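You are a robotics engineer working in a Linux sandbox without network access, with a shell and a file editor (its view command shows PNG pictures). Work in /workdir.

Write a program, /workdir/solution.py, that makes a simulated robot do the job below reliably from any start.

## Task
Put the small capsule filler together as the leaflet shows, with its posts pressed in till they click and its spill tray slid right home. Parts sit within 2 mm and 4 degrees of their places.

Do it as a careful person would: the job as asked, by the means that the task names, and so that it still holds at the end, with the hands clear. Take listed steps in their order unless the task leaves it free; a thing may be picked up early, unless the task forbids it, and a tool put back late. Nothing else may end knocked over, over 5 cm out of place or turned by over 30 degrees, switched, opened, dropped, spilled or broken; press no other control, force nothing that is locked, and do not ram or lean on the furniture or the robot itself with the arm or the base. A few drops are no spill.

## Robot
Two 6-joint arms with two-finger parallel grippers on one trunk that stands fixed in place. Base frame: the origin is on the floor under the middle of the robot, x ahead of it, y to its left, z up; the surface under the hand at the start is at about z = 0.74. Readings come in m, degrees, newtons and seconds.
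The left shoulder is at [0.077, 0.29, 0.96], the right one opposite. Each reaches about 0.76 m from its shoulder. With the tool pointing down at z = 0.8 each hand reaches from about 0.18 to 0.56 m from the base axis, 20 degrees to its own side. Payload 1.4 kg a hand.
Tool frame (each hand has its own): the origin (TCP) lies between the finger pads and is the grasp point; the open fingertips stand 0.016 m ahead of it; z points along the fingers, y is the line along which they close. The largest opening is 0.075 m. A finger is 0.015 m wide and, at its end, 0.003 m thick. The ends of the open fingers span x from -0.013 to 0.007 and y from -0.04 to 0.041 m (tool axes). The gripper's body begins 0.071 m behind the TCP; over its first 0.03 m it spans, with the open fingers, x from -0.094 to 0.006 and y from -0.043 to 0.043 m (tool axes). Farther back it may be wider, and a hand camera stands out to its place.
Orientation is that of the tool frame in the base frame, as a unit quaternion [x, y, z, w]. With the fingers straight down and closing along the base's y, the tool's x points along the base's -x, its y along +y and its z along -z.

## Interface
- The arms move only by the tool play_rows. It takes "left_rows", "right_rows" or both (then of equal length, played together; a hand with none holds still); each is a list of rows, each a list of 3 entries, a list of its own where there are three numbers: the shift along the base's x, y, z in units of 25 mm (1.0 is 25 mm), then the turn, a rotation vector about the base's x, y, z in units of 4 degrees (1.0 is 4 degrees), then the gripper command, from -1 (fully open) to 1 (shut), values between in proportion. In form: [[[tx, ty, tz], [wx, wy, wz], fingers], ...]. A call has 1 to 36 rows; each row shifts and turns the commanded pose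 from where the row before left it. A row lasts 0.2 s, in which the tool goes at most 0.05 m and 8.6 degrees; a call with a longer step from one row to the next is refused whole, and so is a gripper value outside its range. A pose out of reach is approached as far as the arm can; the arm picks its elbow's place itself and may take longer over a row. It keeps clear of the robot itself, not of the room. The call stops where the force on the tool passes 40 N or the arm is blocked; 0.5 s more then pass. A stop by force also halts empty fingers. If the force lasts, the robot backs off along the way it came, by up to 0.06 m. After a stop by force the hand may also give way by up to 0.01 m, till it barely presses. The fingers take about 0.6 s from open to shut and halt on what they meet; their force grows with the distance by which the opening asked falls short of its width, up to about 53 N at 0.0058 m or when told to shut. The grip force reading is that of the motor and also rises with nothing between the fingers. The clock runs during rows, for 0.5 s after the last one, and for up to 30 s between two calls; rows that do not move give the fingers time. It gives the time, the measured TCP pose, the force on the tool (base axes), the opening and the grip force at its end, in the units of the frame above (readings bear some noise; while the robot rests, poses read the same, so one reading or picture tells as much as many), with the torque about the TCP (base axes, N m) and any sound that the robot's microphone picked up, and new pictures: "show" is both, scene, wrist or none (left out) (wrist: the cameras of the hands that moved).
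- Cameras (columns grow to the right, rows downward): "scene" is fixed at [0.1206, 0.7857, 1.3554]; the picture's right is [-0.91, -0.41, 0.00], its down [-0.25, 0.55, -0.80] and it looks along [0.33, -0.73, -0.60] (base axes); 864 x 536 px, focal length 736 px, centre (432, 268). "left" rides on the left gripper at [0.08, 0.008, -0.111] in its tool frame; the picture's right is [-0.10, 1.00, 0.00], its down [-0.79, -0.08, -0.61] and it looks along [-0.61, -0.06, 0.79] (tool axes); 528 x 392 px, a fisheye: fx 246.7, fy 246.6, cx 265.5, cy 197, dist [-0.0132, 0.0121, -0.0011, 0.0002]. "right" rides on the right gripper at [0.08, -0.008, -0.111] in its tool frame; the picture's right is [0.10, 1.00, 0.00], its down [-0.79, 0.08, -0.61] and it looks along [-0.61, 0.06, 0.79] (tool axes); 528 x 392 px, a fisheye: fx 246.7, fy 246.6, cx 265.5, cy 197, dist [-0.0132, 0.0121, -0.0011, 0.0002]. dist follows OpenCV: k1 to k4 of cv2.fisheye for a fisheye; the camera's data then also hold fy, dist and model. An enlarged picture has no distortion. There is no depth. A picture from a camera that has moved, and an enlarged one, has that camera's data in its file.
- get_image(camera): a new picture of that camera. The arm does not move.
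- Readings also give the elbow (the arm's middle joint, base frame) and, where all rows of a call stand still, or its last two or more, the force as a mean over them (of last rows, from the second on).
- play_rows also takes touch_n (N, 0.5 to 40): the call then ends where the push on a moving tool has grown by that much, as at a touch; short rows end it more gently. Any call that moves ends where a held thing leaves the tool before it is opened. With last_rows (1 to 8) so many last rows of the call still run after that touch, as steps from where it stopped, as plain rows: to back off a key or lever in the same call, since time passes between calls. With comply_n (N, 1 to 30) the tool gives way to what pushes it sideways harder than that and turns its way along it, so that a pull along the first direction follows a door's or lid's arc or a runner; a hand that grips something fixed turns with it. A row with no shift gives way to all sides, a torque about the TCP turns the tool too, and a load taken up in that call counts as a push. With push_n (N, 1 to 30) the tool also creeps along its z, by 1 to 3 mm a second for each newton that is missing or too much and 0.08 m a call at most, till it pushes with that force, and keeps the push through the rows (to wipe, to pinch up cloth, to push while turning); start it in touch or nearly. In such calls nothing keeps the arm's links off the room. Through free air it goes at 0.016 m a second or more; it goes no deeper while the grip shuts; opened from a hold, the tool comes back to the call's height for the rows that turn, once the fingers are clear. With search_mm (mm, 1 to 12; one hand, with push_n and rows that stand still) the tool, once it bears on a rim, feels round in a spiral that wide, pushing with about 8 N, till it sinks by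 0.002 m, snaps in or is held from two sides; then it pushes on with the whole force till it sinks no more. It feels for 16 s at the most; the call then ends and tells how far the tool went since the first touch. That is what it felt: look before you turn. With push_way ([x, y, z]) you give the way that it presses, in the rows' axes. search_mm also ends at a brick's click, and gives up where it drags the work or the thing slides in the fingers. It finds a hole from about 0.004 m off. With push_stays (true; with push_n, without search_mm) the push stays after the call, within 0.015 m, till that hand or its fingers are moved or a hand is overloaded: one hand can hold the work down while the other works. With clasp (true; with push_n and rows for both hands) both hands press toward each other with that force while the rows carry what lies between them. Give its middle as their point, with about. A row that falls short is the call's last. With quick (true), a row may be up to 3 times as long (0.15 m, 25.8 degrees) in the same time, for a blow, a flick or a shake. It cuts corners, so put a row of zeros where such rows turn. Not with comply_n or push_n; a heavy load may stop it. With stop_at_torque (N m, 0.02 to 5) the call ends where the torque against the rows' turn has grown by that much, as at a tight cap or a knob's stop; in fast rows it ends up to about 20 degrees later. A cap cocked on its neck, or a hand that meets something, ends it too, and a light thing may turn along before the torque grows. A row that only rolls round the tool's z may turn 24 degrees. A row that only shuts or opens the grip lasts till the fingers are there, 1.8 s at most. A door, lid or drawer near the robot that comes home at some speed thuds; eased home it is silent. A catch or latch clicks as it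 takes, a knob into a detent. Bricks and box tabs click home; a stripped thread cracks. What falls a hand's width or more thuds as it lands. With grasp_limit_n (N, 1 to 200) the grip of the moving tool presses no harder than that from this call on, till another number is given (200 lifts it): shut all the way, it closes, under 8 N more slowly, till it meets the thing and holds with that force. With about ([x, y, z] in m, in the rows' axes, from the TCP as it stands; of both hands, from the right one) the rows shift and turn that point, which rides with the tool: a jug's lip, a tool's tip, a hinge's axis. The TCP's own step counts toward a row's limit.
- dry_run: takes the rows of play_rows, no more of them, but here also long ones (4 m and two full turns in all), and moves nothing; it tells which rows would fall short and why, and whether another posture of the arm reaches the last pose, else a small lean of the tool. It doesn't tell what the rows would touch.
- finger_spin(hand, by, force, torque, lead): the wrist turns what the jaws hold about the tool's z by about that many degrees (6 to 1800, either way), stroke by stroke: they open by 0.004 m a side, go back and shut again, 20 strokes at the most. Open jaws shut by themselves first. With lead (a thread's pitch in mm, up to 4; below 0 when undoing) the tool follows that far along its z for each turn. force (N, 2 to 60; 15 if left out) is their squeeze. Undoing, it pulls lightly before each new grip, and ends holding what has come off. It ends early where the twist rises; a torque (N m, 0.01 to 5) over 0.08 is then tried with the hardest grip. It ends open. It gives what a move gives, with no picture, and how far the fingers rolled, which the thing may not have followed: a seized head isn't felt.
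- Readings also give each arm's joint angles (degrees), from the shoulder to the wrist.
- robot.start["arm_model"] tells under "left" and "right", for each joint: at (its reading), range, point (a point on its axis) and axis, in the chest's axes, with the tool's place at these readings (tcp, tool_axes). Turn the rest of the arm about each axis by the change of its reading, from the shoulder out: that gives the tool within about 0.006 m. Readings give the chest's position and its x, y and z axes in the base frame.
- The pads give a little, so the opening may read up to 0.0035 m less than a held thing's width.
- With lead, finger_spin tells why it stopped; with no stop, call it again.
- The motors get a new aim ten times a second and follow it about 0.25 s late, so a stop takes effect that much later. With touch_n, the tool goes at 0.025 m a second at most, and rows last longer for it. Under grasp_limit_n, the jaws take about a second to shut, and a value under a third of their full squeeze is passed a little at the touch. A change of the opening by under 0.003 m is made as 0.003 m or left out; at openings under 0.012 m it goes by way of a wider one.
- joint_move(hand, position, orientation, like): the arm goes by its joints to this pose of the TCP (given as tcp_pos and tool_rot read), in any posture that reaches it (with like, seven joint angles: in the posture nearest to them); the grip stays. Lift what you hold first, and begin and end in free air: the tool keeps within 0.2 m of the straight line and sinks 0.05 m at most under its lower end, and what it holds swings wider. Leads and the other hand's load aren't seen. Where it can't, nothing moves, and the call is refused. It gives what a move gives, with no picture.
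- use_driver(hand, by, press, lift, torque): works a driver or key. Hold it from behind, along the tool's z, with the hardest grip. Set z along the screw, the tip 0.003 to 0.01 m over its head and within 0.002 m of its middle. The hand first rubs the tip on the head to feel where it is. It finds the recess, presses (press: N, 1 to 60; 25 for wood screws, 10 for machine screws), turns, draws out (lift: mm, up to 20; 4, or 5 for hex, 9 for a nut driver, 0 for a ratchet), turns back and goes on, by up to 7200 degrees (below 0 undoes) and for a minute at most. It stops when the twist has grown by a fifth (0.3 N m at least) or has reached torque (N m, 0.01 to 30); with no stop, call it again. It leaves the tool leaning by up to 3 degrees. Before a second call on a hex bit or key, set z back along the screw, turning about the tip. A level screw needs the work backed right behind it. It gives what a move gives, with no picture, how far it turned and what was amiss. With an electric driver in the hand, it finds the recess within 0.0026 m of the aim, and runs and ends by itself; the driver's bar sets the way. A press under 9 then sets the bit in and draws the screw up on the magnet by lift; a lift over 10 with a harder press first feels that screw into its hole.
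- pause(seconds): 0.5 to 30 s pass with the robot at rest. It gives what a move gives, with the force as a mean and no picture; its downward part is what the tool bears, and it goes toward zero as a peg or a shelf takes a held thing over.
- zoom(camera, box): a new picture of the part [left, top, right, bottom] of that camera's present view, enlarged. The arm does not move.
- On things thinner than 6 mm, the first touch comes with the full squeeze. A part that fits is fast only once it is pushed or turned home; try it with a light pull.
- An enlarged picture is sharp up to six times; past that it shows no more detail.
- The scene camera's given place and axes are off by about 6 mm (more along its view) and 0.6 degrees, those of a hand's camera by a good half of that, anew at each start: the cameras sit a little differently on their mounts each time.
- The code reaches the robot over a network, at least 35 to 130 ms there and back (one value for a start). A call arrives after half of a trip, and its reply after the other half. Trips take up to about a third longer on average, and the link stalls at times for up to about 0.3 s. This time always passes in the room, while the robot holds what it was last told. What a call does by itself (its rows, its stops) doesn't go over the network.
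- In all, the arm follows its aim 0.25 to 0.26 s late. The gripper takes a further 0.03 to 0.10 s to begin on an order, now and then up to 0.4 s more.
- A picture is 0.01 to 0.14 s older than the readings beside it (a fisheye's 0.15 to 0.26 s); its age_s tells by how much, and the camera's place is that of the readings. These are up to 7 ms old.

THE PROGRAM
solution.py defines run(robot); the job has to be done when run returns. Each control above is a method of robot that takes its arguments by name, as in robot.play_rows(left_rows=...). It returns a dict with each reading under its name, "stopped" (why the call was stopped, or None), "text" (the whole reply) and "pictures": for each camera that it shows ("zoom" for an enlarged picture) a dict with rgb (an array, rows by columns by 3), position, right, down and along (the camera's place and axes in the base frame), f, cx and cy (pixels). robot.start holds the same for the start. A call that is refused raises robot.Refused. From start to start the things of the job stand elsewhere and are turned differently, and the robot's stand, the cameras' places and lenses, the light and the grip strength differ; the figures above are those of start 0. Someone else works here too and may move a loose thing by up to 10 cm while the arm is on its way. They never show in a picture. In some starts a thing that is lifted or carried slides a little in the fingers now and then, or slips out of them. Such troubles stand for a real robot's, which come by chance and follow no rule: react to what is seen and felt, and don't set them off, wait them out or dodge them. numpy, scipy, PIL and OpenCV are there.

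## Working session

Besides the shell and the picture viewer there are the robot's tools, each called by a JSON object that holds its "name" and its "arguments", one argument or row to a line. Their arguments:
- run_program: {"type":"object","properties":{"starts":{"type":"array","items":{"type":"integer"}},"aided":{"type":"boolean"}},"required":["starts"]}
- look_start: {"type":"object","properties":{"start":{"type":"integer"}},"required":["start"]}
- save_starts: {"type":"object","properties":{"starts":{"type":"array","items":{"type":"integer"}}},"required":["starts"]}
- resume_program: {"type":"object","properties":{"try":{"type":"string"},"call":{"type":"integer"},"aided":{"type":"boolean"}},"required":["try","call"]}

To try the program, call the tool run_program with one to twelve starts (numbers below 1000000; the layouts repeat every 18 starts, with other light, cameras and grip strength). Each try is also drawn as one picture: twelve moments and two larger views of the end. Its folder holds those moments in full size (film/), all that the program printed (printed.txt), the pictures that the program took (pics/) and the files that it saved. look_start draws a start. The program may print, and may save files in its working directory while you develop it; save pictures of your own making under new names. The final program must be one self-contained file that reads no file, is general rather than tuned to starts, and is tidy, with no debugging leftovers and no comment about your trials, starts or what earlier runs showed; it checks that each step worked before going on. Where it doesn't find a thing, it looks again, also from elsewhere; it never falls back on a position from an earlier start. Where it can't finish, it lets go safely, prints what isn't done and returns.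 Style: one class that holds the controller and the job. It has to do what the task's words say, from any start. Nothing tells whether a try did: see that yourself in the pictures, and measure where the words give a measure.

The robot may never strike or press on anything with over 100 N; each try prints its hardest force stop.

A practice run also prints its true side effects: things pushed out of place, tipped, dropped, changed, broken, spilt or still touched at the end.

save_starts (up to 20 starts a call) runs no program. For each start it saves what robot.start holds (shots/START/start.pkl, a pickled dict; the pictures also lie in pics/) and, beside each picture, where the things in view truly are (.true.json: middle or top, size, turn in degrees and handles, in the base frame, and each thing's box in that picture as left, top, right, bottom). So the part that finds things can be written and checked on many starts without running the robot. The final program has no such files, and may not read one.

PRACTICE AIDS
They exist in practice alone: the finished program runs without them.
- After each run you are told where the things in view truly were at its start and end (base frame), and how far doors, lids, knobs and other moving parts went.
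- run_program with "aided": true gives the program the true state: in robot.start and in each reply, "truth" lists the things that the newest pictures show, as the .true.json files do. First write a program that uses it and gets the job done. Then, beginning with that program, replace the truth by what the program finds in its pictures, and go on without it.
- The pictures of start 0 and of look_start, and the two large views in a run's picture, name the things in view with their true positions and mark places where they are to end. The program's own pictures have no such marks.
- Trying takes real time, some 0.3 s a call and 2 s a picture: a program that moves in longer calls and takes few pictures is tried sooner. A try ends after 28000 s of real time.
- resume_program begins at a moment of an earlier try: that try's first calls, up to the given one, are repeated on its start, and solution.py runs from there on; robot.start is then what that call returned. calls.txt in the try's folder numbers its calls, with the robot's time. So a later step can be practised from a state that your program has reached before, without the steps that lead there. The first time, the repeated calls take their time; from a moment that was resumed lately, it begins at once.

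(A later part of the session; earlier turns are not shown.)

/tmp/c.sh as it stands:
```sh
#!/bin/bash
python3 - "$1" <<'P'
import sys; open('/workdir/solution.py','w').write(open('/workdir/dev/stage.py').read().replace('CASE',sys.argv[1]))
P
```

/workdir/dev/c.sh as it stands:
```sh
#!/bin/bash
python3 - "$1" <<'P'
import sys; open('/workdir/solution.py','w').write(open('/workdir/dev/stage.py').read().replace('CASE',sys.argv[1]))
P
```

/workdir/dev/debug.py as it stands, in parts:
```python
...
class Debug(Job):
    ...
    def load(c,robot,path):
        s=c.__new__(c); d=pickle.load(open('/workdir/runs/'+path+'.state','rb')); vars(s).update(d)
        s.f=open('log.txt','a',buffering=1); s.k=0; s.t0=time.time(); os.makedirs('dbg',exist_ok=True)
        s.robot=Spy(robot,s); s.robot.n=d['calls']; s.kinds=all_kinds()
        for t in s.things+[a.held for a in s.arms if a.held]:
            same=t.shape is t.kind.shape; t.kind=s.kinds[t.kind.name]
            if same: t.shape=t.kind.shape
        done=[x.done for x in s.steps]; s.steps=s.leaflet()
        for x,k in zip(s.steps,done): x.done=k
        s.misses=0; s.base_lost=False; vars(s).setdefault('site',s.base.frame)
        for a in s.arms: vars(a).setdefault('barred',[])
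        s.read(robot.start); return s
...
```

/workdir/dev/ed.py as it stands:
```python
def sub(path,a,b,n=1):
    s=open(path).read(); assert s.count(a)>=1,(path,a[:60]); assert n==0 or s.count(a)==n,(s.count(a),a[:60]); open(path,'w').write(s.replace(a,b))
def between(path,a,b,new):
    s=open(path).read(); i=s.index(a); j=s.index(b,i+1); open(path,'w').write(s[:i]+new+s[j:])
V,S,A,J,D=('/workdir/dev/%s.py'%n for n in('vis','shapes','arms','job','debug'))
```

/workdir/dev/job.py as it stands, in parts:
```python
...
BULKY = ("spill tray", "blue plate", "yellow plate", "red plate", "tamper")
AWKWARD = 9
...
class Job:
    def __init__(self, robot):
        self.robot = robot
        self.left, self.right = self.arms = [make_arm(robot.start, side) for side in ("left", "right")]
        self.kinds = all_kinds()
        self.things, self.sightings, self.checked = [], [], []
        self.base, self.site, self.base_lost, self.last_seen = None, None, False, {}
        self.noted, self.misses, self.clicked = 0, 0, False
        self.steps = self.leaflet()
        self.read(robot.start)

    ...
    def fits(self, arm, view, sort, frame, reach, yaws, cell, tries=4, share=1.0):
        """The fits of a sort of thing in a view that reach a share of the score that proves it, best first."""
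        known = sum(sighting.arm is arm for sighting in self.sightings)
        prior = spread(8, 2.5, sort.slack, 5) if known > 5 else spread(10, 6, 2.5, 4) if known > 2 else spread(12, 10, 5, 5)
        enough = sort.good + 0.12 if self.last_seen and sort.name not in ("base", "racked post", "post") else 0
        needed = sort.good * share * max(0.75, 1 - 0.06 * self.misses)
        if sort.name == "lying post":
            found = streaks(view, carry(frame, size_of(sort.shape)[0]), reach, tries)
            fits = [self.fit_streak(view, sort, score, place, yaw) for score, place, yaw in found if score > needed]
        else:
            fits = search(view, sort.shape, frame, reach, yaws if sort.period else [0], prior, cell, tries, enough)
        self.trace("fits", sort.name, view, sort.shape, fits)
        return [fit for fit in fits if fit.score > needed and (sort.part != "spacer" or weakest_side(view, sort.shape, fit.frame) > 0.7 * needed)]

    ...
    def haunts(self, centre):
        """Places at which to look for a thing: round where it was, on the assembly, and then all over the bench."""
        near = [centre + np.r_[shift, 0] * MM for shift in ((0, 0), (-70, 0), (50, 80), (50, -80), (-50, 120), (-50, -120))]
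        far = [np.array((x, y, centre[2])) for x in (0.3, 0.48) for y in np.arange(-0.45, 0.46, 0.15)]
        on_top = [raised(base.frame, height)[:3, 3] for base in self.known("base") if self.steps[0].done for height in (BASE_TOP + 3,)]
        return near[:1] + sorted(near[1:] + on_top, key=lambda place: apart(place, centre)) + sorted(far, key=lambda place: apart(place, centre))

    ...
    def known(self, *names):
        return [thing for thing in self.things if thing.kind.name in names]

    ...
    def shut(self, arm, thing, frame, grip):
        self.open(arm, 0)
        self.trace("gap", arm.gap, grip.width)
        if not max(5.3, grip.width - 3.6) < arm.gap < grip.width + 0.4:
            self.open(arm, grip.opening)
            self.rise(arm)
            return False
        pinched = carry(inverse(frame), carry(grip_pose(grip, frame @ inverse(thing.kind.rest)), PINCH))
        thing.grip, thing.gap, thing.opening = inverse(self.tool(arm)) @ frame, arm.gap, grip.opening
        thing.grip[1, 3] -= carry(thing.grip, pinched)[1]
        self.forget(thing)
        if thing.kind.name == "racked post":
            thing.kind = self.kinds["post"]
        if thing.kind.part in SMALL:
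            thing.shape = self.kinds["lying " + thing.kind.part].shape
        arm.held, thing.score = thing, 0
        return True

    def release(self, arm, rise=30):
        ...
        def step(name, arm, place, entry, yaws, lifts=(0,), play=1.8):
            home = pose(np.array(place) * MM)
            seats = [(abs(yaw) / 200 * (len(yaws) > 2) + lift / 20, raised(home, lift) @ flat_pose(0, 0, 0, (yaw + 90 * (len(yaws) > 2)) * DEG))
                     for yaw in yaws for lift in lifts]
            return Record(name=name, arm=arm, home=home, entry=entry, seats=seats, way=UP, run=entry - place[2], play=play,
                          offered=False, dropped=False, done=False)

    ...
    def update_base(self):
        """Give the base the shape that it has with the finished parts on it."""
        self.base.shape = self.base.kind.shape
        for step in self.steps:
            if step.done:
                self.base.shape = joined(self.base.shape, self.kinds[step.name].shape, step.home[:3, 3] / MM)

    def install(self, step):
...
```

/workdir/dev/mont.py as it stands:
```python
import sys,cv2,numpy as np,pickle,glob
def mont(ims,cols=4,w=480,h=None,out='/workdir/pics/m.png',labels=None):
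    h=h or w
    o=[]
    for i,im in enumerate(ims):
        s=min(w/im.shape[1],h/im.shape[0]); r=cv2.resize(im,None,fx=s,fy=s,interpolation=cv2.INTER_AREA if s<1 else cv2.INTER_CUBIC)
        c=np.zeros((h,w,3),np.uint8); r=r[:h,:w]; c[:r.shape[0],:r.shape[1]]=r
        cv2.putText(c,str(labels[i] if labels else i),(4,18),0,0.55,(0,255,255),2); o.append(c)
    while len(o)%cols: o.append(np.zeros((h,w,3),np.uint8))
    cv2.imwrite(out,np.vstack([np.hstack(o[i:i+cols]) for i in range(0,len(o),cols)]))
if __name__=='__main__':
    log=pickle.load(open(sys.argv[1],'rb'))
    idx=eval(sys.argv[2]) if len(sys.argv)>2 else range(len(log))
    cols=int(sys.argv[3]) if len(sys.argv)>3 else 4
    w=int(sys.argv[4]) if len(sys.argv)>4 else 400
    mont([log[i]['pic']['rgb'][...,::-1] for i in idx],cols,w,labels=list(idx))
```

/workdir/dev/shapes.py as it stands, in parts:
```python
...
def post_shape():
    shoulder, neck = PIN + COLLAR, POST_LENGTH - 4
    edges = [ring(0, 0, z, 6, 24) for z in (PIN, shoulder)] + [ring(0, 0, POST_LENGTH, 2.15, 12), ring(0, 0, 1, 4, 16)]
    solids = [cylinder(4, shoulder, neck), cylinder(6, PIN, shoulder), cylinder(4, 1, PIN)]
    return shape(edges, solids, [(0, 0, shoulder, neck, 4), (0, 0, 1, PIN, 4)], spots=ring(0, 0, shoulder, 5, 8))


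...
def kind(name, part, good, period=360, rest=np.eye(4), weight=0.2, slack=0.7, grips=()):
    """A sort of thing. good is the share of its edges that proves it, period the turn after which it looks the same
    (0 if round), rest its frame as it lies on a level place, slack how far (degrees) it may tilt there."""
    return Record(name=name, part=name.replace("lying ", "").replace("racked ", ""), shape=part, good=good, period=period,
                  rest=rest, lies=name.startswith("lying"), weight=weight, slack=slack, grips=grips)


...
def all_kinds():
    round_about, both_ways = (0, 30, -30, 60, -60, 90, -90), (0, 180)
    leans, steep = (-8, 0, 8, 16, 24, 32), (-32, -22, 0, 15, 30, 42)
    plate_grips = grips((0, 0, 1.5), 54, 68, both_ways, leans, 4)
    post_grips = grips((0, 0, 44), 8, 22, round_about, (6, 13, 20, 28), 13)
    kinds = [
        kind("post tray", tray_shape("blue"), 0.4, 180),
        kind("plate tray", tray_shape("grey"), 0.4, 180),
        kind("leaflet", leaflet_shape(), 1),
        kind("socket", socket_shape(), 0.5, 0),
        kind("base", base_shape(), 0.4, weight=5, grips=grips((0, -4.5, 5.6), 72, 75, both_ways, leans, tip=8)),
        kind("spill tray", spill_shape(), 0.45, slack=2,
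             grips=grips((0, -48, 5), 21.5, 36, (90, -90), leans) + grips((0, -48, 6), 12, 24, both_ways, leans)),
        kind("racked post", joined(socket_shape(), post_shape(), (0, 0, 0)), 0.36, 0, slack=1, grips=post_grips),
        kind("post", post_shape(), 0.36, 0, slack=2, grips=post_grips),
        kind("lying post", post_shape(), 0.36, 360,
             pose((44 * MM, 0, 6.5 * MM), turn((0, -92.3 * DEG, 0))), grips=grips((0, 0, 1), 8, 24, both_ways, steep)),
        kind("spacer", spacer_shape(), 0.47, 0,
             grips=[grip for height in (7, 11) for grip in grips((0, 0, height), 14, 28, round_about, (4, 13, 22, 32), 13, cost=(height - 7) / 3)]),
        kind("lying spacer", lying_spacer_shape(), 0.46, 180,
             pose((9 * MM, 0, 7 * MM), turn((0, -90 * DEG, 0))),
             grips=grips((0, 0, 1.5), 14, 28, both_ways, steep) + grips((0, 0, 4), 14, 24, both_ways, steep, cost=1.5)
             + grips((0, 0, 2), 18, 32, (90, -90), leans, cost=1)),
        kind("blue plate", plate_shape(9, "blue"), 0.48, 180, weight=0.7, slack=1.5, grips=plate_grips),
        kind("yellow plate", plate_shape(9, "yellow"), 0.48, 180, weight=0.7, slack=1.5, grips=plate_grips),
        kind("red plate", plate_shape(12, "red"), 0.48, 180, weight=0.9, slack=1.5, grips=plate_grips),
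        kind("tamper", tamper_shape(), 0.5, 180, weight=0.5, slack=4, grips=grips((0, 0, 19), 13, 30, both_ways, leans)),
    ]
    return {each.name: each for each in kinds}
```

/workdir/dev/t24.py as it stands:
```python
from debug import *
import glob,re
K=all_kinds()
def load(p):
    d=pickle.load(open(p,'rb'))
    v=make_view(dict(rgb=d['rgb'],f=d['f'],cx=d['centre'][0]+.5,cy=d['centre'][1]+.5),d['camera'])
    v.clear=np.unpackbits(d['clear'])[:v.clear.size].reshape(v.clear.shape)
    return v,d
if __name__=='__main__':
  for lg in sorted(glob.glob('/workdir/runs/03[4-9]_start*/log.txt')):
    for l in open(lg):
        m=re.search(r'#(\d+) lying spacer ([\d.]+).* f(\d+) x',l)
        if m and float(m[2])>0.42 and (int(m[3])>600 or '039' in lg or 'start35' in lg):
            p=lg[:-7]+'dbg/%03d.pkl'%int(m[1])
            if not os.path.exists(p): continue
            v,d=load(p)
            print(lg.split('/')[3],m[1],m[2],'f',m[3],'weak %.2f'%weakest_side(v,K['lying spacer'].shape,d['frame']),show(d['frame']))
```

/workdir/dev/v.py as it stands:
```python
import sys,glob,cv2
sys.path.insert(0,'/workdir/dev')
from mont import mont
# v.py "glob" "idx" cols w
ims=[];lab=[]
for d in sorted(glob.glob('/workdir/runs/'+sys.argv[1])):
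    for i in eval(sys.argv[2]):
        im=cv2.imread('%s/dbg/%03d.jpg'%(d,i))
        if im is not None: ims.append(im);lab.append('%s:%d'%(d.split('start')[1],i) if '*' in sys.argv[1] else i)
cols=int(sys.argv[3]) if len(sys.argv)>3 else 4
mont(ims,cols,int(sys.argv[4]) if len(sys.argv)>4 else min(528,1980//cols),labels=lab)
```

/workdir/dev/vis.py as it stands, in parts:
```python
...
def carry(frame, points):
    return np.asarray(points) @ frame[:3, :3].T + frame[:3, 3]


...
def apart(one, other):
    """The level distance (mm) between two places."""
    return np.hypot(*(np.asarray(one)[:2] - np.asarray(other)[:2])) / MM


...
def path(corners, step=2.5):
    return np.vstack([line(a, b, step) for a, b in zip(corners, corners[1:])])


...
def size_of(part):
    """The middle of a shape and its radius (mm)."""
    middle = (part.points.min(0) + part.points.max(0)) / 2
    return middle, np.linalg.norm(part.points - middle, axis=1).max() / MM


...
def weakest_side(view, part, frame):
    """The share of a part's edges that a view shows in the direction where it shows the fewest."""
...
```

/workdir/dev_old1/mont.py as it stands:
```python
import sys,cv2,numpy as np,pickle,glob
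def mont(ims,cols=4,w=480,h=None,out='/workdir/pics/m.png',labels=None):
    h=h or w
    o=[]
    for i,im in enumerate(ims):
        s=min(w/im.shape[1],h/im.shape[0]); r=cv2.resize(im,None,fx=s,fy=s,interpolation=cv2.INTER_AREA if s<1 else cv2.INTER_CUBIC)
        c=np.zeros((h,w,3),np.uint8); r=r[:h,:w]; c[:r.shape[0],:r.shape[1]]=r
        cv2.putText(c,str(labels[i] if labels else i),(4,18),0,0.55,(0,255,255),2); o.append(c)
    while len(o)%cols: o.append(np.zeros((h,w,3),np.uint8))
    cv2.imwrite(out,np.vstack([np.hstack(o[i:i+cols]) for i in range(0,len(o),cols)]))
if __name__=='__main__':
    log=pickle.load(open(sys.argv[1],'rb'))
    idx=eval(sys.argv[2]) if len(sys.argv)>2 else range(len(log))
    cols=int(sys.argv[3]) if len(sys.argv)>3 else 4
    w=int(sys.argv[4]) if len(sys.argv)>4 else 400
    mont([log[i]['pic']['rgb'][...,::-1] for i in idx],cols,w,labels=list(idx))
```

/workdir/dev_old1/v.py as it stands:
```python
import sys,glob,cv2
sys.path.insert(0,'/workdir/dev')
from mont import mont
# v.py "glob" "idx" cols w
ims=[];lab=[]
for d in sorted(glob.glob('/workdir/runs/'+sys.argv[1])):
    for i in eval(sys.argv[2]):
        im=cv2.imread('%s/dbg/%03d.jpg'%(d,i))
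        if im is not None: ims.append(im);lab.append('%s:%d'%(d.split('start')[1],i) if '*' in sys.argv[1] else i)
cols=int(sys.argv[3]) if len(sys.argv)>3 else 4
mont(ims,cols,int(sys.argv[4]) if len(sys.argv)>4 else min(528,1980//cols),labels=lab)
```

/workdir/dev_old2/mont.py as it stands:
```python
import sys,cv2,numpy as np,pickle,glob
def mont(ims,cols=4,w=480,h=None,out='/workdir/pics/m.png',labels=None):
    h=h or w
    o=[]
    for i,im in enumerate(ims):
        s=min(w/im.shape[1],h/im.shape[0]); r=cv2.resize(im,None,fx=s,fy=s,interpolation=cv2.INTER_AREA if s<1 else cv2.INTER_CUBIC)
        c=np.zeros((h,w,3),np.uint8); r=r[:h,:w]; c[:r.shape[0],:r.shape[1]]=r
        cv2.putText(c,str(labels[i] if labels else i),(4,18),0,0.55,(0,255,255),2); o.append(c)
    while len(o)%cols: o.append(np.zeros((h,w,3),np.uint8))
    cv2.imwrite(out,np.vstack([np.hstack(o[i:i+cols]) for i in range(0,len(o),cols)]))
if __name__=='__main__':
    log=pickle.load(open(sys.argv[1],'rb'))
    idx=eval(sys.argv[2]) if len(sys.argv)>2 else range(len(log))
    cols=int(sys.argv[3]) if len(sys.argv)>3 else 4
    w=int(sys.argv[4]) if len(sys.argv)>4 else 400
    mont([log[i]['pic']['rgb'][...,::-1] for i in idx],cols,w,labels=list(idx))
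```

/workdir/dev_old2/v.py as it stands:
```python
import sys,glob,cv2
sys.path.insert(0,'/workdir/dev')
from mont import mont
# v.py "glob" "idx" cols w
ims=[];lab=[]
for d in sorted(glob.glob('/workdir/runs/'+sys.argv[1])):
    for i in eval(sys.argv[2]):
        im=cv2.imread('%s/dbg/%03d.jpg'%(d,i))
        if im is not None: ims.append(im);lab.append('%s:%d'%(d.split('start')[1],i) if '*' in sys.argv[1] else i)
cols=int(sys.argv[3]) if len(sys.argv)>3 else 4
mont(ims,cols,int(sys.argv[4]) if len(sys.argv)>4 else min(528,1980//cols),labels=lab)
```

```bash
cd /workdir; grep -vE "\] (trim|in hand|lined|dipped|lowered|cpu)|assembly|held " runs/052*/log.txt | cut -c1-150 | head -50
```

```text
[216] rim gap 5 3.5999999999999996 [-0.77 -1.35 -0.49 -0.06  0.15  0.21]
[221] rim gap 1 3.5999999999999996 [-0.86 -1.35  3.21 -0.27  0.06  0.15]
[223] grip racked post 0.19 -30 13
[226] #1 racked post 0.59 0.59 0.59 (418.5 431.4 744.1 yaw 0.3 tilt 0.3) 157 f1177 x99..431 y5..530
[228] #2 racked post 0.58 0.58 0.58 (417.7 431.3 744.3 yaw 0.3 tilt 0.3) 156 f1311 x126..406 y5..528
[230] at grip [-1.62  0.28 -0.07 -0.16  0.18  0.25]
[231] gap 6.6 8
[238] staged {((0.32, -0.041, 0.78), 0), ((0.297, -0.018, 0.78), 0), ((0.384, 0.071, 0.78), 0), ((0.399, 0.431, 0.777), 0)}
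[240] #4 racked post 0.26 0.23 0.22 0.20 0.20 (431.4 261.8 742.1 yaw 0.5 tilt 1.0) 158 f435 x-39..569 y-168..525
[240] #5 post 0.30 0.28 0.27 0.25 0.23 (355.3 286.9 743.9 yaw -0.2 tilt 1.4) 110 f435 x-39..569 y-168..525
[240] #6 lying post    f435 x-39..569 y-168..525
[242] #7 racked post 0.26 0.24 0.23 0.21 0.20 (423.8 261.3 744.3 yaw -0.2 tilt 1.3) 157 f440 x-40..571 y-179..525
[242] #8 post 0.27 0.24 0.24 0.23 0.19 (423.4 260.2 744.2 yaw -1.0 tilt 3.9) 123 f440 x-40..571 y-179..525
[242] #9 lying post    f440 x-40..571 y-179..525
[244] #10 racked post 0.25 0.24 0.24 0.19 0.15 (432.7 263.1 741.7 yaw 1.2 tilt 0.9) 158 f435 x-35..567 y-164..526
[244] #11 post 0.58 0.28 0.26 0.22 0.17 (355.2 289.5 743.8 yaw -1.2 tilt 2.5) 112 f435 x-35..567 y-164..526
[244] #12 lying post    f435 x-35..567 y-164..526
[246] #13 racked post 0.19 0.19 0.17 0.16 (352.1 287.1 744.6 yaw 0.5 tilt 0.4) 156 f492 x20..506 y-8..527
[246] #14 post 0.25 0.25 0.20 0.14 (352.5 287.3 743.9 yaw 0.9 tilt 0.9) 112 f492 x20..506 y-8..527
[246] #15 lying post    f492 x20..506 y-8..527
[248] #16 racked post 0.22 0.21 0.20 0.19 0.19 (431.7 263.5 740.1 yaw 1.4 tilt 0.8) 158 f437 x-36..567 y-163..527
[248] #17 post 0.25 0.21 0.21 0.21 0.20 (321.8 58.9 744.7 yaw 0.4 tilt 2.4) 76 f437 x-36..567 y-163..527
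[248] #18 lying post 0.50 (365.5 72.4 769.6 yaw -44.9 tilt 88.1) 119 f437 x-36..567 y-163..527
[250] #19 racked post 0.27 0.26 0.24 0.22 0.19 (432.4 264.4 743.9 yaw 0.1 tilt 1.1) 158 f435 x-38..569 y-171..524
[250] #20 post 0.24 0.24 0.21 0.17 0.09 (258.7 413.2 744.5 yaw 0.3 tilt 2.4) 114 f435 x-38..569 y-171..524
[250] #21 lying post    f435 x-38..569 y-171..524
[252] #22 racked post 0.46 0.38 0.36 0.35 0.33 (380.6 68.2 744.0 yaw 0.0 tilt 2.9) 88 f430 x-34..566 y-157..525
[252] #23 post 0.60 0.42 0.33 0.29 0.27 (382.4 67.6 744.1 yaw -0.1 tilt 4.4) 58 f430 x-34..566 y-157..525
[252] #24 lying post 0.58 (357.5 78.0 769.5 yaw -44.5 tilt 86.9) 127 f430 x-34..566 y-157..525
[254] #25 racked post 0.29 0.07 0.06 0.05 (392.6 50.1 744.2 yaw 0.1 tilt 0.2) 143 f500 x17..511 y-19..528
[254] #26 post 0.08 0.08 0.08 0.07 (392.7 92.1 744.4 yaw 0.0 tilt 1.4) 112 f500 x17..511 y-19..528
[254] #27 lying post    f500 x17..511 y-19..528
[256] #28 racked post 0.37 0.32 0.31 0.06 (377.5 62.5 742.8 yaw 1.1 tilt 0.5) 134 f601 x24..505 y7..529
[256] #29 post 0.43 0.42 0.37 0.06 (375.7 64.0 743.6 yaw -1.0 tilt 1.1) 103 f601 x24..505 y7..529
[256] #30 lying post    f601 x24..505 y7..529
[258] #31 racked post 0.09 0.09 0.08 0.08 (289.2 -35.4 745.6 yaw -0.1 tilt 0.7) 156 f593 x26..499 y6..529
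[258] #32 post 0.15 0.12 0.11 0.10 (277.6 -9.4 743.3 yaw -0.2 tilt 1.2) 109 f593 x26..499 y6..529
[258] #33 lying post    f593 x26..499 y6..529
[258] grip post 2.63 -90 6
[260] #34 post 0.57 0.55 0.48 (385.1 72.9 744.8 yaw -1.0 tilt 0.2) 53 f1418 x84..444 y5..527
[260] grip post 3.13 30 13
[262] #35 post 0.62 0.54 0.36 (383.5 72.9 744.9 yaw -0.9 tilt 1.1) 46 f1273 x94..433 y8..530
[264] #36 post 0.79 0.67 0.67 (382.4 71.2 745.3 yaw -0.9 tilt 0.8) 33 f1468 x132..401 y5..532
[266] at grip [-0.93  1.14 -1.13  0.18  0.4  -0.14]
[267] gap 6.6 8
[269] bring 0.1
[272] bring 0.13
[274] slid? 0.4 0.4 [-0.06 -0.01  0.08 -0.06 -0.14  0.02]
[277] TROUBLE the base is not where it stood
[292] TROUBLE the base was not found
```

```bash
cd /workdir; cat > /tmp/e.py <<'E'
import sys; sys.path.insert(0,'/workdir/dev')
from ed import *
sub(J,'''        """The fits of a sort of thing in a view that reach a share of the score that proves it, best first."""''',
'''        """The fits of a loose thing of a sort in a view that reach a share of the score that proves it, best first."""''')
sub(J,'''        return [fit for fit in fits if fit.score > needed and (''','''        for step in self.steps:
            if step.done and step.name == sort.part:
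                fits = [fit for fit in fits if apart(carry(fit.frame, size_of(sort.shape)[0]), (self.base.frame @ step.home)[:3, 3]) > 16]
        return [fit for fit in fits if fit.score > needed and (''')
E
python3 /tmp/e.py; dev/c.sh "s=Debug.load(robot,'050_start110/step4'); s.keep=1; stand_post(s,s.steps[4],(-20,4)); whole(s,lambda:s.install(s.steps[4]))"
```

```text
(no output)
```

{"name": "resume_program", "arguments": {
  "try": "050_start110",
  "call": 212,
  "aided": true
}}

```text
start 110: the program ran to its end; ended at 656 s after 141 calls; force stops 0; side effects: none; picture: runs/053_start110/film.png
truly, at the start (base frame, m): filler base middle [0.401, 0.092, 0.751], turned -139.0 degrees; spill tray middle [0.28, 0.332, 0.753], turned -85.0 degrees; spacer middle [0.296, 0.458, 0.753], turned 110.0 degrees; spacer middle [0.358, 0.286, 0.753], turned 12.0 degrees; spacer middle [0.478, 0.259, 0.753], turned 32.0 degrees; spacer middle [0.262, 0.41, 0.753], turned 160.0 degrees; narrow body plate middle [0.345, -0.213, 0.748], turned -91.0 degrees; narrow middle plate middle [0.427, -0.215, 0.748], turned -91.0 degrees; narrow capping plate middle [0.263, -0.211, 0.75], turned -91.0 degrees; narrow tamper middle [0.42, -0.359, 0.761], turned -94.0 degrees; guide post middle [0.421, 0.428, 0.777], turned -85.0 degrees; guide post middle [0.425, 0.373, 0.777], turned -85.0 degrees; guide post middle [0.43, 0.317, 0.777], turned -85.0 degrees; guide post middle [0.435, 0.261, 0.777], turned -85.0 degrees; plate tray middle [0.344, -0.249, 0.744], turned -91.0 degrees; post tray middle [0.343, 0.338, 0.747], turned -85.0 degrees
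truly, at the end (base frame, m): filler base middle [0.352, 0.015, 0.751], turned -134.0 degrees; spill tray middle [0.343, 0.024, 0.765], turned -134.0 degrees; spacer middle [0.295, 0.458, 0.753], turned 110.0 degrees; spacer middle [0.357, 0.286, 0.753], turned 12.0 degrees; spacer middle [0.477, 0.258, 0.753], turned 32.0 degrees; spacer middle [0.261, 0.41, 0.753], turned 159.0 degrees; narrow body plate middle [0.345, -0.213, 0.748], turned -91.0 degrees; narrow middle plate middle [0.427, -0.215, 0.748], turned -91.0 degrees; narrow capping plate middle [0.263, -0.211, 0.75], turned -91.0 degrees; narrow tamper middle [0.42, -0.359, 0.761], turned -94.0 degrees; guide post middle [0.407, 0.048, 0.78], turned -114.0 degrees; guide post middle [0.32, -0.041, 0.78], turned -146.0 degrees; guide post middle [0.384, 0.071, 0.78], turned -133.0 degrees; guide post middle [0.297, -0.018, 0.78], turned -124.0 degrees; post tray middle [0.342, 0.338, 0.747], turned -85.0 degrees; plate tray middle [0.344, -0.249, 0.744], turned -91.0 degrees
```

```bash
cd /workdir; grep -vE "\] (trim|in hand|lined|dipped|lowered|cpu)|assembly|held |post +f|post 0.[0-2]" runs/053*/log.txt | cut -c1-125 | head -40
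```

```text
[214] #1 racked post 0.57 0.57 0.57 (418.6 431.3 744.0 yaw -0.2 tilt 0.4) 157 f1166 x99..430 y7..528
[216] #2 racked post 0.57 0.57 0.57 (417.7 432.0 744.5 yaw -0.3 tilt 0.4) 156 f1323 x122..405 y3..531
[219] at grip [ 1.02  0.61 -0.5   0.14 -0.52  0.16]
[220] gap 6.6 8
[227] staged {((0.32, -0.041, 0.78), 0), ((0.297, -0.018, 0.78), 0), ((0.398, 0.432, 0.777), 0)}
[229] #5 post 0.31 0.30 0.26 0.26 0.24 (354.0 287.5 744.1 yaw -0.0 tilt 2.6) 111 f430 x-34..566 y-156..525
[235] #14 post 0.54 0.27 0.22 0.16 0.14 (354.6 289.7 743.6 yaw -3.6 tilt 2.3) 112 f438 x-37..568 y-169..526
[237] #18 lying post 0.49 (403.5 35.7 769.2 yaw 136.0 tilt 87.5) 113 f435 x-37..568 y-171..525
[239] #19 racked post 0.31 0.26 0.24 0.15 0.14 (433.0 262.8 742.2 yaw -0.0 tilt 0.2) 158 f435 x-43..573 y-188..524
[245] #28 lying post 0.31 (483.1 262.0 769.9 yaw -172.2 tilt 78.9) 130 f435 x-39..570 y-175..524
[247] #32 post 0.31 0.23 0.16 0.14 (425.8 264.7 757.1 yaw 1.3 tilt 0.7) 108 f493 x20..508 y-10..528
[249] #35 racked post 0.32 0.32 0.26 0.25 0.22 (422.8 262.2 744.0 yaw -0.2 tilt 1.6) 157 f438 x-37..569 y-167..526
[249] #36 post 0.30 0.25 0.24 0.23 0.19 (423.0 262.4 743.2 yaw -0.1 tilt 2.0) 122 f438 x-37..569 y-167..526
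[251] #39 post 0.59 0.28 0.22 0.17 0.14 (354.5 289.3 743.3 yaw -0.4 tilt 2.5) 112 f435 x-33..562 y-147..528
[253] #43 lying post 0.51 (367.7 73.0 769.3 yaw -44.8 tilt 88.6) 105 f440 x-41..572 y-183..526
[257] #47 racked post 0.47 0.34 0.32 0.30 0.24 (382.6 65.7 743.7 yaw -0.1 tilt 2.5) 85 f435 x-38..566 y-165..525
[257] #48 post 0.54 0.54 0.48 0.33 0.30 (376.0 61.7 743.3 yaw -0.8 tilt 3.0) 112 f435 x-38..566 y-165..525
[257] #49 lying post 0.58 (359.7 75.8 769.4 yaw -44.5 tilt 85.6) 124 f435 x-38..566 y-165..525
[259] #50 racked post 0.36 0.34 0.29 0.22 (373.7 65.7 743.7 yaw -0.6 tilt 1.8) 132 f503 x14..512 y-24..528
[259] #51 post 0.48 0.34 0.34 0.27 (373.5 65.7 744.3 yaw -0.9 tilt 1.8) 91 f503 x14..512 y-24..528
[261] #55 lying post 0.54 (338.5 -37.1 766.7 yaw 44.9 tilt 88.1) 131 f425 x-42..573 y-177..509
[263] #57 post 0.31 0.25 0.25 0.20 0.11 (350.8 289.6 743.9 yaw -0.1 tilt 2.7) 117 f433 x-34..567 y-160..527
[265] #59 racked post 0.30 0.24 0.19 0.13 0.11 (219.5 204.0 742.7 yaw 2.4 tilt 0.9) 156 f433 x-38..568 y-165..526
[265] #60 post 0.34 0.33 0.30 0.23 0.17 (375.2 92.2 743.9 yaw -0.3 tilt 5.3) 82 f433 x-38..568 y-165..526
[267] #63 post 0.38 0.32 0.28 0.25 (369.8 66.6 745.0 yaw 0.4 tilt 2.5) 114 f606 x25..501 y6..529
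[271] #69 post 0.48 0.19 0.16 0.16 0.15 (550.5 160.7 743.6 yaw 0.1 tilt 4.5) 124 f430 x-45..575 y-180..510
[273] #72 post 0.39 0.39 0.37 0.18 (549.1 163.6 742.5 yaw 0.5 tilt 6.9) 113 f480 x-6..536 y-3..489
[273] grip post 0.86 30 20
[275] #74 post 0.44 0.44 0.18 (549.9 162.4 745.4 yaw -3.2 tilt 1.8) 122 f1161 x105..424 y6..527
[277] #75 post 0.45 0.45 0.44 (548.3 159.5 745.5 yaw -3.6 tilt 2.3) 122 f1320 x137..392 y4..529
[281] at grip [-0.93 -0.56 -0.21  0.23  0.64  0.12]
[282] gap 0.0 8
[288] #80 post 0.48 0.25 0.25 0.24 0.24 (552.9 163.0 744.0 yaw 0.0 tilt 6.6) 123 f418 x-39..571 y-141..492
[288] #81 lying post 0.44 0.33 (590.4 89.7 760.5 yaw 68.8 tilt 66.6) 132 f418 x-39..571 y-141..492
[290] #83 post 0.50 0.50 0.50 0.50 0.43 (549.9 161.4 744.2 yaw 0.3 tilt 4.2) 73 f425 x-42..574 y-171..507
[294] #90 lying post 0.50 0.42 0.32 (591.9 96.2 781.7 yaw -101.7 tilt 66.6) 135 f421 x-41..573 y-150..493
[298] #96 lying post 0.55 0.48 (363.6 74.9 769.5 yaw -45.5 tilt 88.2) 128 f433 x-49..580 y-190..495
[300] #99 lying post 0.50 0.34 (342.0 -37.6 761.8 yaw -132.2 tilt 87.4) 131 f433 x-46..575 y-185..510
[307] #108 lying post 0.44 0.33 (586.8 28.3 746.0 yaw -102.1 tilt 81.2) 136 f430 x-58..583 y-203..490
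[312] #112 racked post 0.33 0.27 0.21 0.18 0.18 (219.8 203.4 744.0 yaw -0.9 tilt 1.7) 156 f430 x-38..568 y-168..525
```

```bash
cd /workdir; grep -E "#[0-9]+ (racked )?post .*\((39|40)[0-9.]+ 4[23]|grip|gap" runs/053*/log.txt | cut -c1-125 | tail -12; python3 dev/v.py 053_start110 "[14,51,69,72,75,80]" 6 300
```

```text
[282] gap 0.0 8
[318] #121 racked post 0.52 0.31 0.28 0.28 0.27 (396.7 434.6 743.7 yaw -0.1 tilt 0.1) 155 f438 x-48..579 y-199..512
[318] #122 post 0.72 0.36 0.33 0.30 0.29 (396.6 434.7 743.5 yaw -0.4 tilt 0.2) 109 f438 x-48..579 y-199..512
[320] #124 racked post 0.50 0.50 0.41 0.24 (397.0 434.8 743.4 yaw 0.0 tilt 0.1) 156 f609 x23..504 y3..529
[320] #125 post 0.67 0.67 0.67 0.37 (397.0 434.7 744.3 yaw 0.0 tilt 0.2) 113 f609 x23..504 y3..529
[322] #127 racked post 0.51 0.21 0.16 0.16 (397.4 433.2 745.3 yaw 0.2 tilt 0.1) 153 f494 x19..506 y-12..527
[322] #128 post 0.70 0.69 0.21 0.14 (397.4 433.2 745.1 yaw 0.2 tilt 0.1) 108 f494 x19..506 y-12..527
[322] grip post 0.05 30 13
[324] #130 post 0.71 0.71 0.53 (396.9 434.5 744.4 yaw 0.2 tilt 0.1) 120 f1311 x93..436 y4..530
[326] #131 post 0.69 0.69 0.68 (396.7 434.2 744.5 yaw 0.2 tilt 0.2) 120 f1460 x134..398 y6..527
[328] at grip [-1.55 -0.27 -1.43 -0.32  0.48  0.11]
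[329] gap 6.6 8
```

View /workdir/pics/m.png

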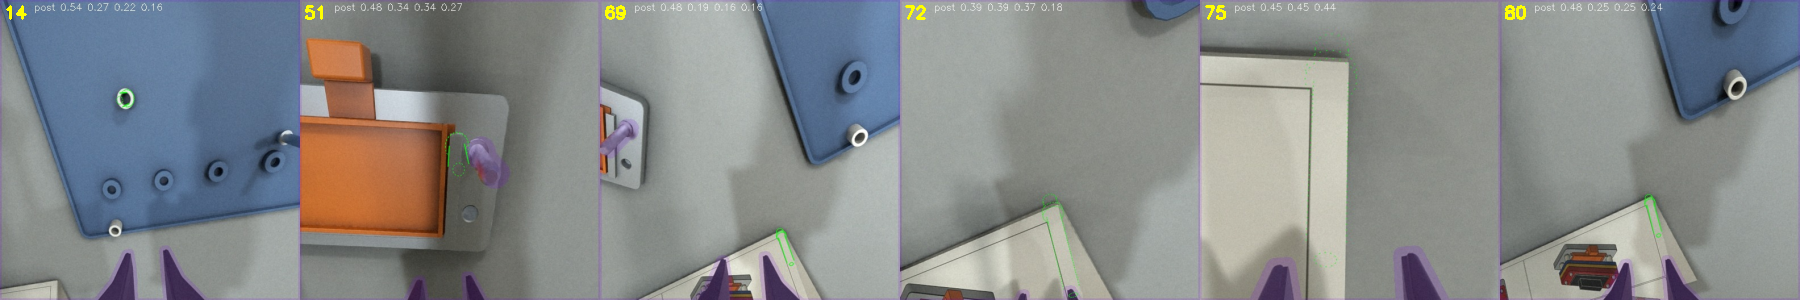

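```bash
cd /workdir/dev; python3 - <<'E'
from t24 import *
for k in (122,125,128,130,131,14,39,48,51,69,72,74,75,80,83):
    v,d=load('/workdir/runs/053_start110/dbg/%03d.pkl'%k); print(k,d['name'],'%.2f'%weakest_side(v,K['post'].shape,d['frame']),end='; ')
E
grep -n "racked" job.py shapes.py | cut -c1-190
```

```text
122 post 0.73; 125 post 0.62; 128 post 0.69; 130 post 0.62; 131 post 0.62; 14 post 0.50; 39 post 0.54; 48 post 0.33; 51 post 0.31; 69 post 0.29; 72 post 0.32; 74 post 0.20; 75 post 0.11; 80 post 0.26; 83 post 0.42; job.py:6:SMALL = {"post": ("racked post", "post", "lying post"), "spacer": ("spacer", "lying spacer")}
job.py:219:        enough = sort.good + 0.12 if self.last_seen and sort.name not in ("base", "racked post", "post") else 0
job.py:275:            screens += [(thing.shape, thing.frame) for thing in self.known(*BULKY, *["racked post"] * sort.lies)]
job.py:289:            place, racked = self.middle(thing), thing.kind.name == "racked post"
job.py:292:            astray = racked and sockets and min(apart(place, socket) for socket in sockets) > 12
job.py:322:                if thing.number > before and thing.kind.name != "racked post":
job.py:423:        seen = self.known("racked post")
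job.py:429:            self.note("racked post", pose(place))
job.py:454:            self.comb(self.left, SMALL["spacer"] + ("racked post",), posts + np.array([x, y, 0]) * MM)
job.py:557:        if thing.kind.name == "racked post":
job.py:586:                    if all(apart(socket.frame[:3, 3], post.frame[:3, 3]) > 20 for post in self.known("racked post"))]
job.py:611:        self.note("racked post" if held.kind.name == "post" else held.kind.name, place)
job.py:699:        if price > AWKWARD and thing.kind.name != "racked post":
shapes.py:123:    return Record(name=name, part=name.replace("lying ", "").replace("racked ", ""), shape=part, good=good, period=period,
shapes.py:146:        kind("racked post", joined(socket_shape(), post_shape(), (0, 0, 0)), 0.36, 0, slack=1, grips=post_grips),
```

```bash
cd /workdir; cat > /tmp/e.py <<'E'
import sys; sys.path.insert(0,'/workdir/dev')
from ed import *
sub(J,'("racked post", "post", "lying post")','("racked post", "standing post", "lying post")')
sub(J,'''sort.name not in ("base", "racked post", "post") else 0''','''sort.part not in ("base", "post") else 0''')
sub(J,'''self.known(*BULKY, *["racked post"] * sort.lies)]''','''self.known(*BULKY, *["racked post"] * sort.lies, *["spacer"] * (sort.part == "post"))]''')
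sub(J,'''        if thing.kind.name == "racked post":
            thing.kind''','''        if thing.kind.name in ("racked post", "standing post"):
            thing.kind''')
sub(J,'''if price > AWKWARD and thing.kind.name != "racked post":''','''if price > AWKWARD and thing.kind.name not in ("racked post", "standing post"):''')
sub(J,'''        return [fit for fit in fits if fit.score > needed and (sort.part != "spacer" or weakest_side(view, sort.shape, fit.frame) > 0.7 * needed)]''',
'''        plain = sort.part == "spacer" or sort.name == "standing post"
        return [fit for fit in fits if fit.score > needed and (not plain or weakest_side(view, sort.shape, fit.frame) > 0.7 * needed)]''')
sub(S,'part=name.replace("lying ", "").replace("racked ", ""), shape','part=name.split()[-1] if name.endswith(("post", "spacer")) else name, shape')
sub(S,'''        kind("post", post_shape(), 0.36, 0, slack=2, grips=post_grips),
''','''        kind("post", post_shape(), 0.36, 0, slack=2, grips=post_grips),
        kind("standing post", post_shape(), 0.54, 0, grips=post_grips),
''')
sub(J,'''        """Places at which to look for a thing: round where it was, on the assembly, and then all over the bench."""''',
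'''        """Places at which to look for a thing: where it was, where it was taken, round about, and then all over the bench."""''')
sub(J,'''        return near[:1] + sorted(near[1:] + on_top,''','''        taken = [np.r_[place[:2], centre[2]] for place in self.pickups[-1:] if apart(place, centre) > 50]
        return near[:1] + taken + sorted(near[1:] + on_top,''')
sub(J,'''        arm.held, thing.score = thing, 0
''','''        arm.held, thing.score = thing, 0
        self.pickups.append(frame[:3, 3])
''')
sub(J,'self.things, self.sightings, self.checked = [], [], []','self.things, self.sightings, self.checked, self.pickups = [], [], [], []')
sub(D,"s.misses=0; s.base_lost=False;","s.misses=0; s.base_lost=False; vars(s).setdefault('pickups',[]);")
E
python3 /tmp/e.py; sed -n '/def haunts/,/def seek/p' dev/job.py; dev/c.sh "s=Debug.load(robot,'050_start110/step4'); s.keep=1; stand_post(s,s.steps[4],(-20,4)); whole(s,lambda:s.install(s.steps[4]))"
```

```text
    def haunts(self, centre):
        """Places at which to look for a thing: where it was, where it was taken, round about, and then all over the bench."""
        near = [centre + np.r_[shift, 0] * MM for shift in ((0, 0), (-70, 0), (50, 80), (50, -80), (-50, 120), (-50, -120))]
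        far = [np.array((x, y, centre[2])) for x in (0.3, 0.48) for y in np.arange(-0.45, 0.46, 0.15)]
        on_top = [raised(base.frame, height)[:3, 3] for base in self.known("base") if self.steps[0].done for height in (BASE_TOP + 3,)]
        taken = [np.r_[place[:2], centre[2]] for place in self.pickups[-1:] if apart(place, centre) > 50]
        return near[:1] + taken + sorted(near[1:] + on_top, key=lambda place: apart(place, centre)) + sorted(far, key=lambda place: apart(place, centre))

    def seek(self, arm, name, centre, reach=130, count=1):
```

{"name": "resume_program", "arguments": {
  "try": "050_start110",
  "call": 212,
  "aided": true
}}

```text
start 110: the program ran to its end; ended at 476 s after 53 calls; force stops 0; side effects: none; picture: runs/054_start110/film.png
truly, at the start (base frame, m): filler base middle [0.401, 0.092, 0.751], turned -139.0 degrees; spill tray middle [0.28, 0.332, 0.753], turned -85.0 degrees; spacer middle [0.296, 0.458, 0.753], turned 110.0 degrees; spacer middle [0.358, 0.286, 0.753], turned 12.0 degrees; spacer middle [0.478, 0.259, 0.753], turned 32.0 degrees; spacer middle [0.262, 0.41, 0.753], turned 160.0 degrees; narrow body plate middle [0.345, -0.213, 0.748], turned -91.0 degrees; narrow middle plate middle [0.427, -0.215, 0.748], turned -91.0 degrees; narrow capping plate middle [0.263, -0.211, 0.75], turned -91.0 degrees; narrow tamper middle [0.42, -0.359, 0.761], turned -94.0 degrees; guide post middle [0.421, 0.428, 0.777], turned -85.0 degrees; guide post middle [0.425, 0.373, 0.777], turned -85.0 degrees; guide post middle [0.43, 0.317, 0.777], turned -85.0 degrees; guide post middle [0.435, 0.261, 0.777], turned -85.0 degrees; plate tray middle [0.344, -0.249, 0.744], turned -91.0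 degrees; post tray middle [0.343, 0.338, 0.747], turned -85.0 degrees
truly, at the end (base frame, m): filler base middle [0.352, 0.015, 0.751], turned -134.0 degrees; spill tray middle [0.343, 0.024, 0.765], turned -134.0 degrees; spacer middle [0.295, 0.458, 0.753], turned 110.0 degrees; spacer middle [0.357, 0.286, 0.753], turned 12.0 degrees; spacer middle [0.477, 0.258, 0.753], turned 32.0 degrees; spacer middle [0.261, 0.41, 0.753], turned 159.0 degrees; narrow body plate middle [0.345, -0.213, 0.748], turned -91.0 degrees; narrow middle plate middle [0.427, -0.215, 0.748], turned -91.0 degrees; narrow capping plate middle [0.263, -0.211, 0.75], turned -91.0 degrees; narrow tamper middle [0.42, -0.359, 0.761], turned -94.0 degrees; guide post middle [0.407, 0.048, 0.78], turned -113.0 degrees; guide post middle [0.32, -0.041, 0.78], turned -146.0 degrees; guide post middle [0.384, 0.071, 0.78], turned -133.0 degrees; guide post middle [0.297, -0.018, 0.78], turned -124.0 degrees; post tray middle [0.342, 0.338, 0.747], turned -85.0 degrees; plate tray middle [0.344, -0.249, 0.744], turned -91.0 degrees
```

```bash
cd /workdir; grep -vE "\] (trim|in hand|lined|dipped|lowered|cpu)|assembly|held |post +f|post 0.[0-2]" runs/054*/log.txt | cut -c1-125 | tail -22
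```

```text
[214] #1 racked post 0.57 0.57 0.57 (418.3 431.4 744.4 yaw 0.1 tilt 0.3) 157 f1166 x101..432 y6..528
[216] #2 racked post 0.57 0.57 0.29 (418.0 431.6 744.4 yaw 0.1 tilt 0.3) 156 f1325 x125..408 y2..530
[219] at grip [ 0.03 -0.93 -0.47  0.2  -0.37 -0.2 ]
[220] gap 6.6 8
[227] staged {((0.32, -0.041, 0.78), 0), ((0.297, -0.018, 0.78), 0), ((0.399, 0.431, 0.777), 0)}
[231] #7 racked post 0.43 0.32 0.27 0.27 0.25 (396.5 434.0 742.8 yaw 3.9 tilt 0.6) 155 f435 x-39..571 y-177..525
[231] #8 standing post 0.59 0.36 0.33 0.22 0.19 (396.4 433.8 743.4 yaw 1.3 tilt 0.3) 109 f435 x-39..571 y-177..525
[233] #10 racked post 0.48 0.48 0.33 0.22 (397.2 433.5 744.2 yaw 0.0 tilt 0.1) 156 f601 x24..503 y4..529
[233] #11 standing post 0.67 0.67 0.66 0.24 (397.4 433.5 744.4 yaw 0.0 tilt 0.1) 112 f601 x24..503 y4..529
[233] grip standing post 2.28 -30 28
[235] #13 standing post 0.67 0.67 0.36 (397.0 434.4 744.6 yaw -0.0 tilt 0.1) 122 f1082 x113..421 y7..531
[237] #14 standing post 0.67 0.67 0.67 (396.9 433.8 744.3 yaw -0.0 tilt 0.0) 124 f1216 x142..387 y5..531
[239] at grip [-1.12 -0.5   0.06 -0.14  0.38  0.05]
[240] gap 6.6 8
[242] bring 0.4
[257] reply {'heard': 'snap'}
[257] pressed 24 [-0.06 -0.36  0.02 -0.13  0.26  0.05] True
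[261] #23 set post 0.68 (407.3 51.0 746.2 yaw -134.0 tilt 0.3) 110 f1187 x173..355 y6..531
[261] lies [ 0.03 -0.19 -0.28 -0.21  0.12  0.  ]
[261] DONE
```

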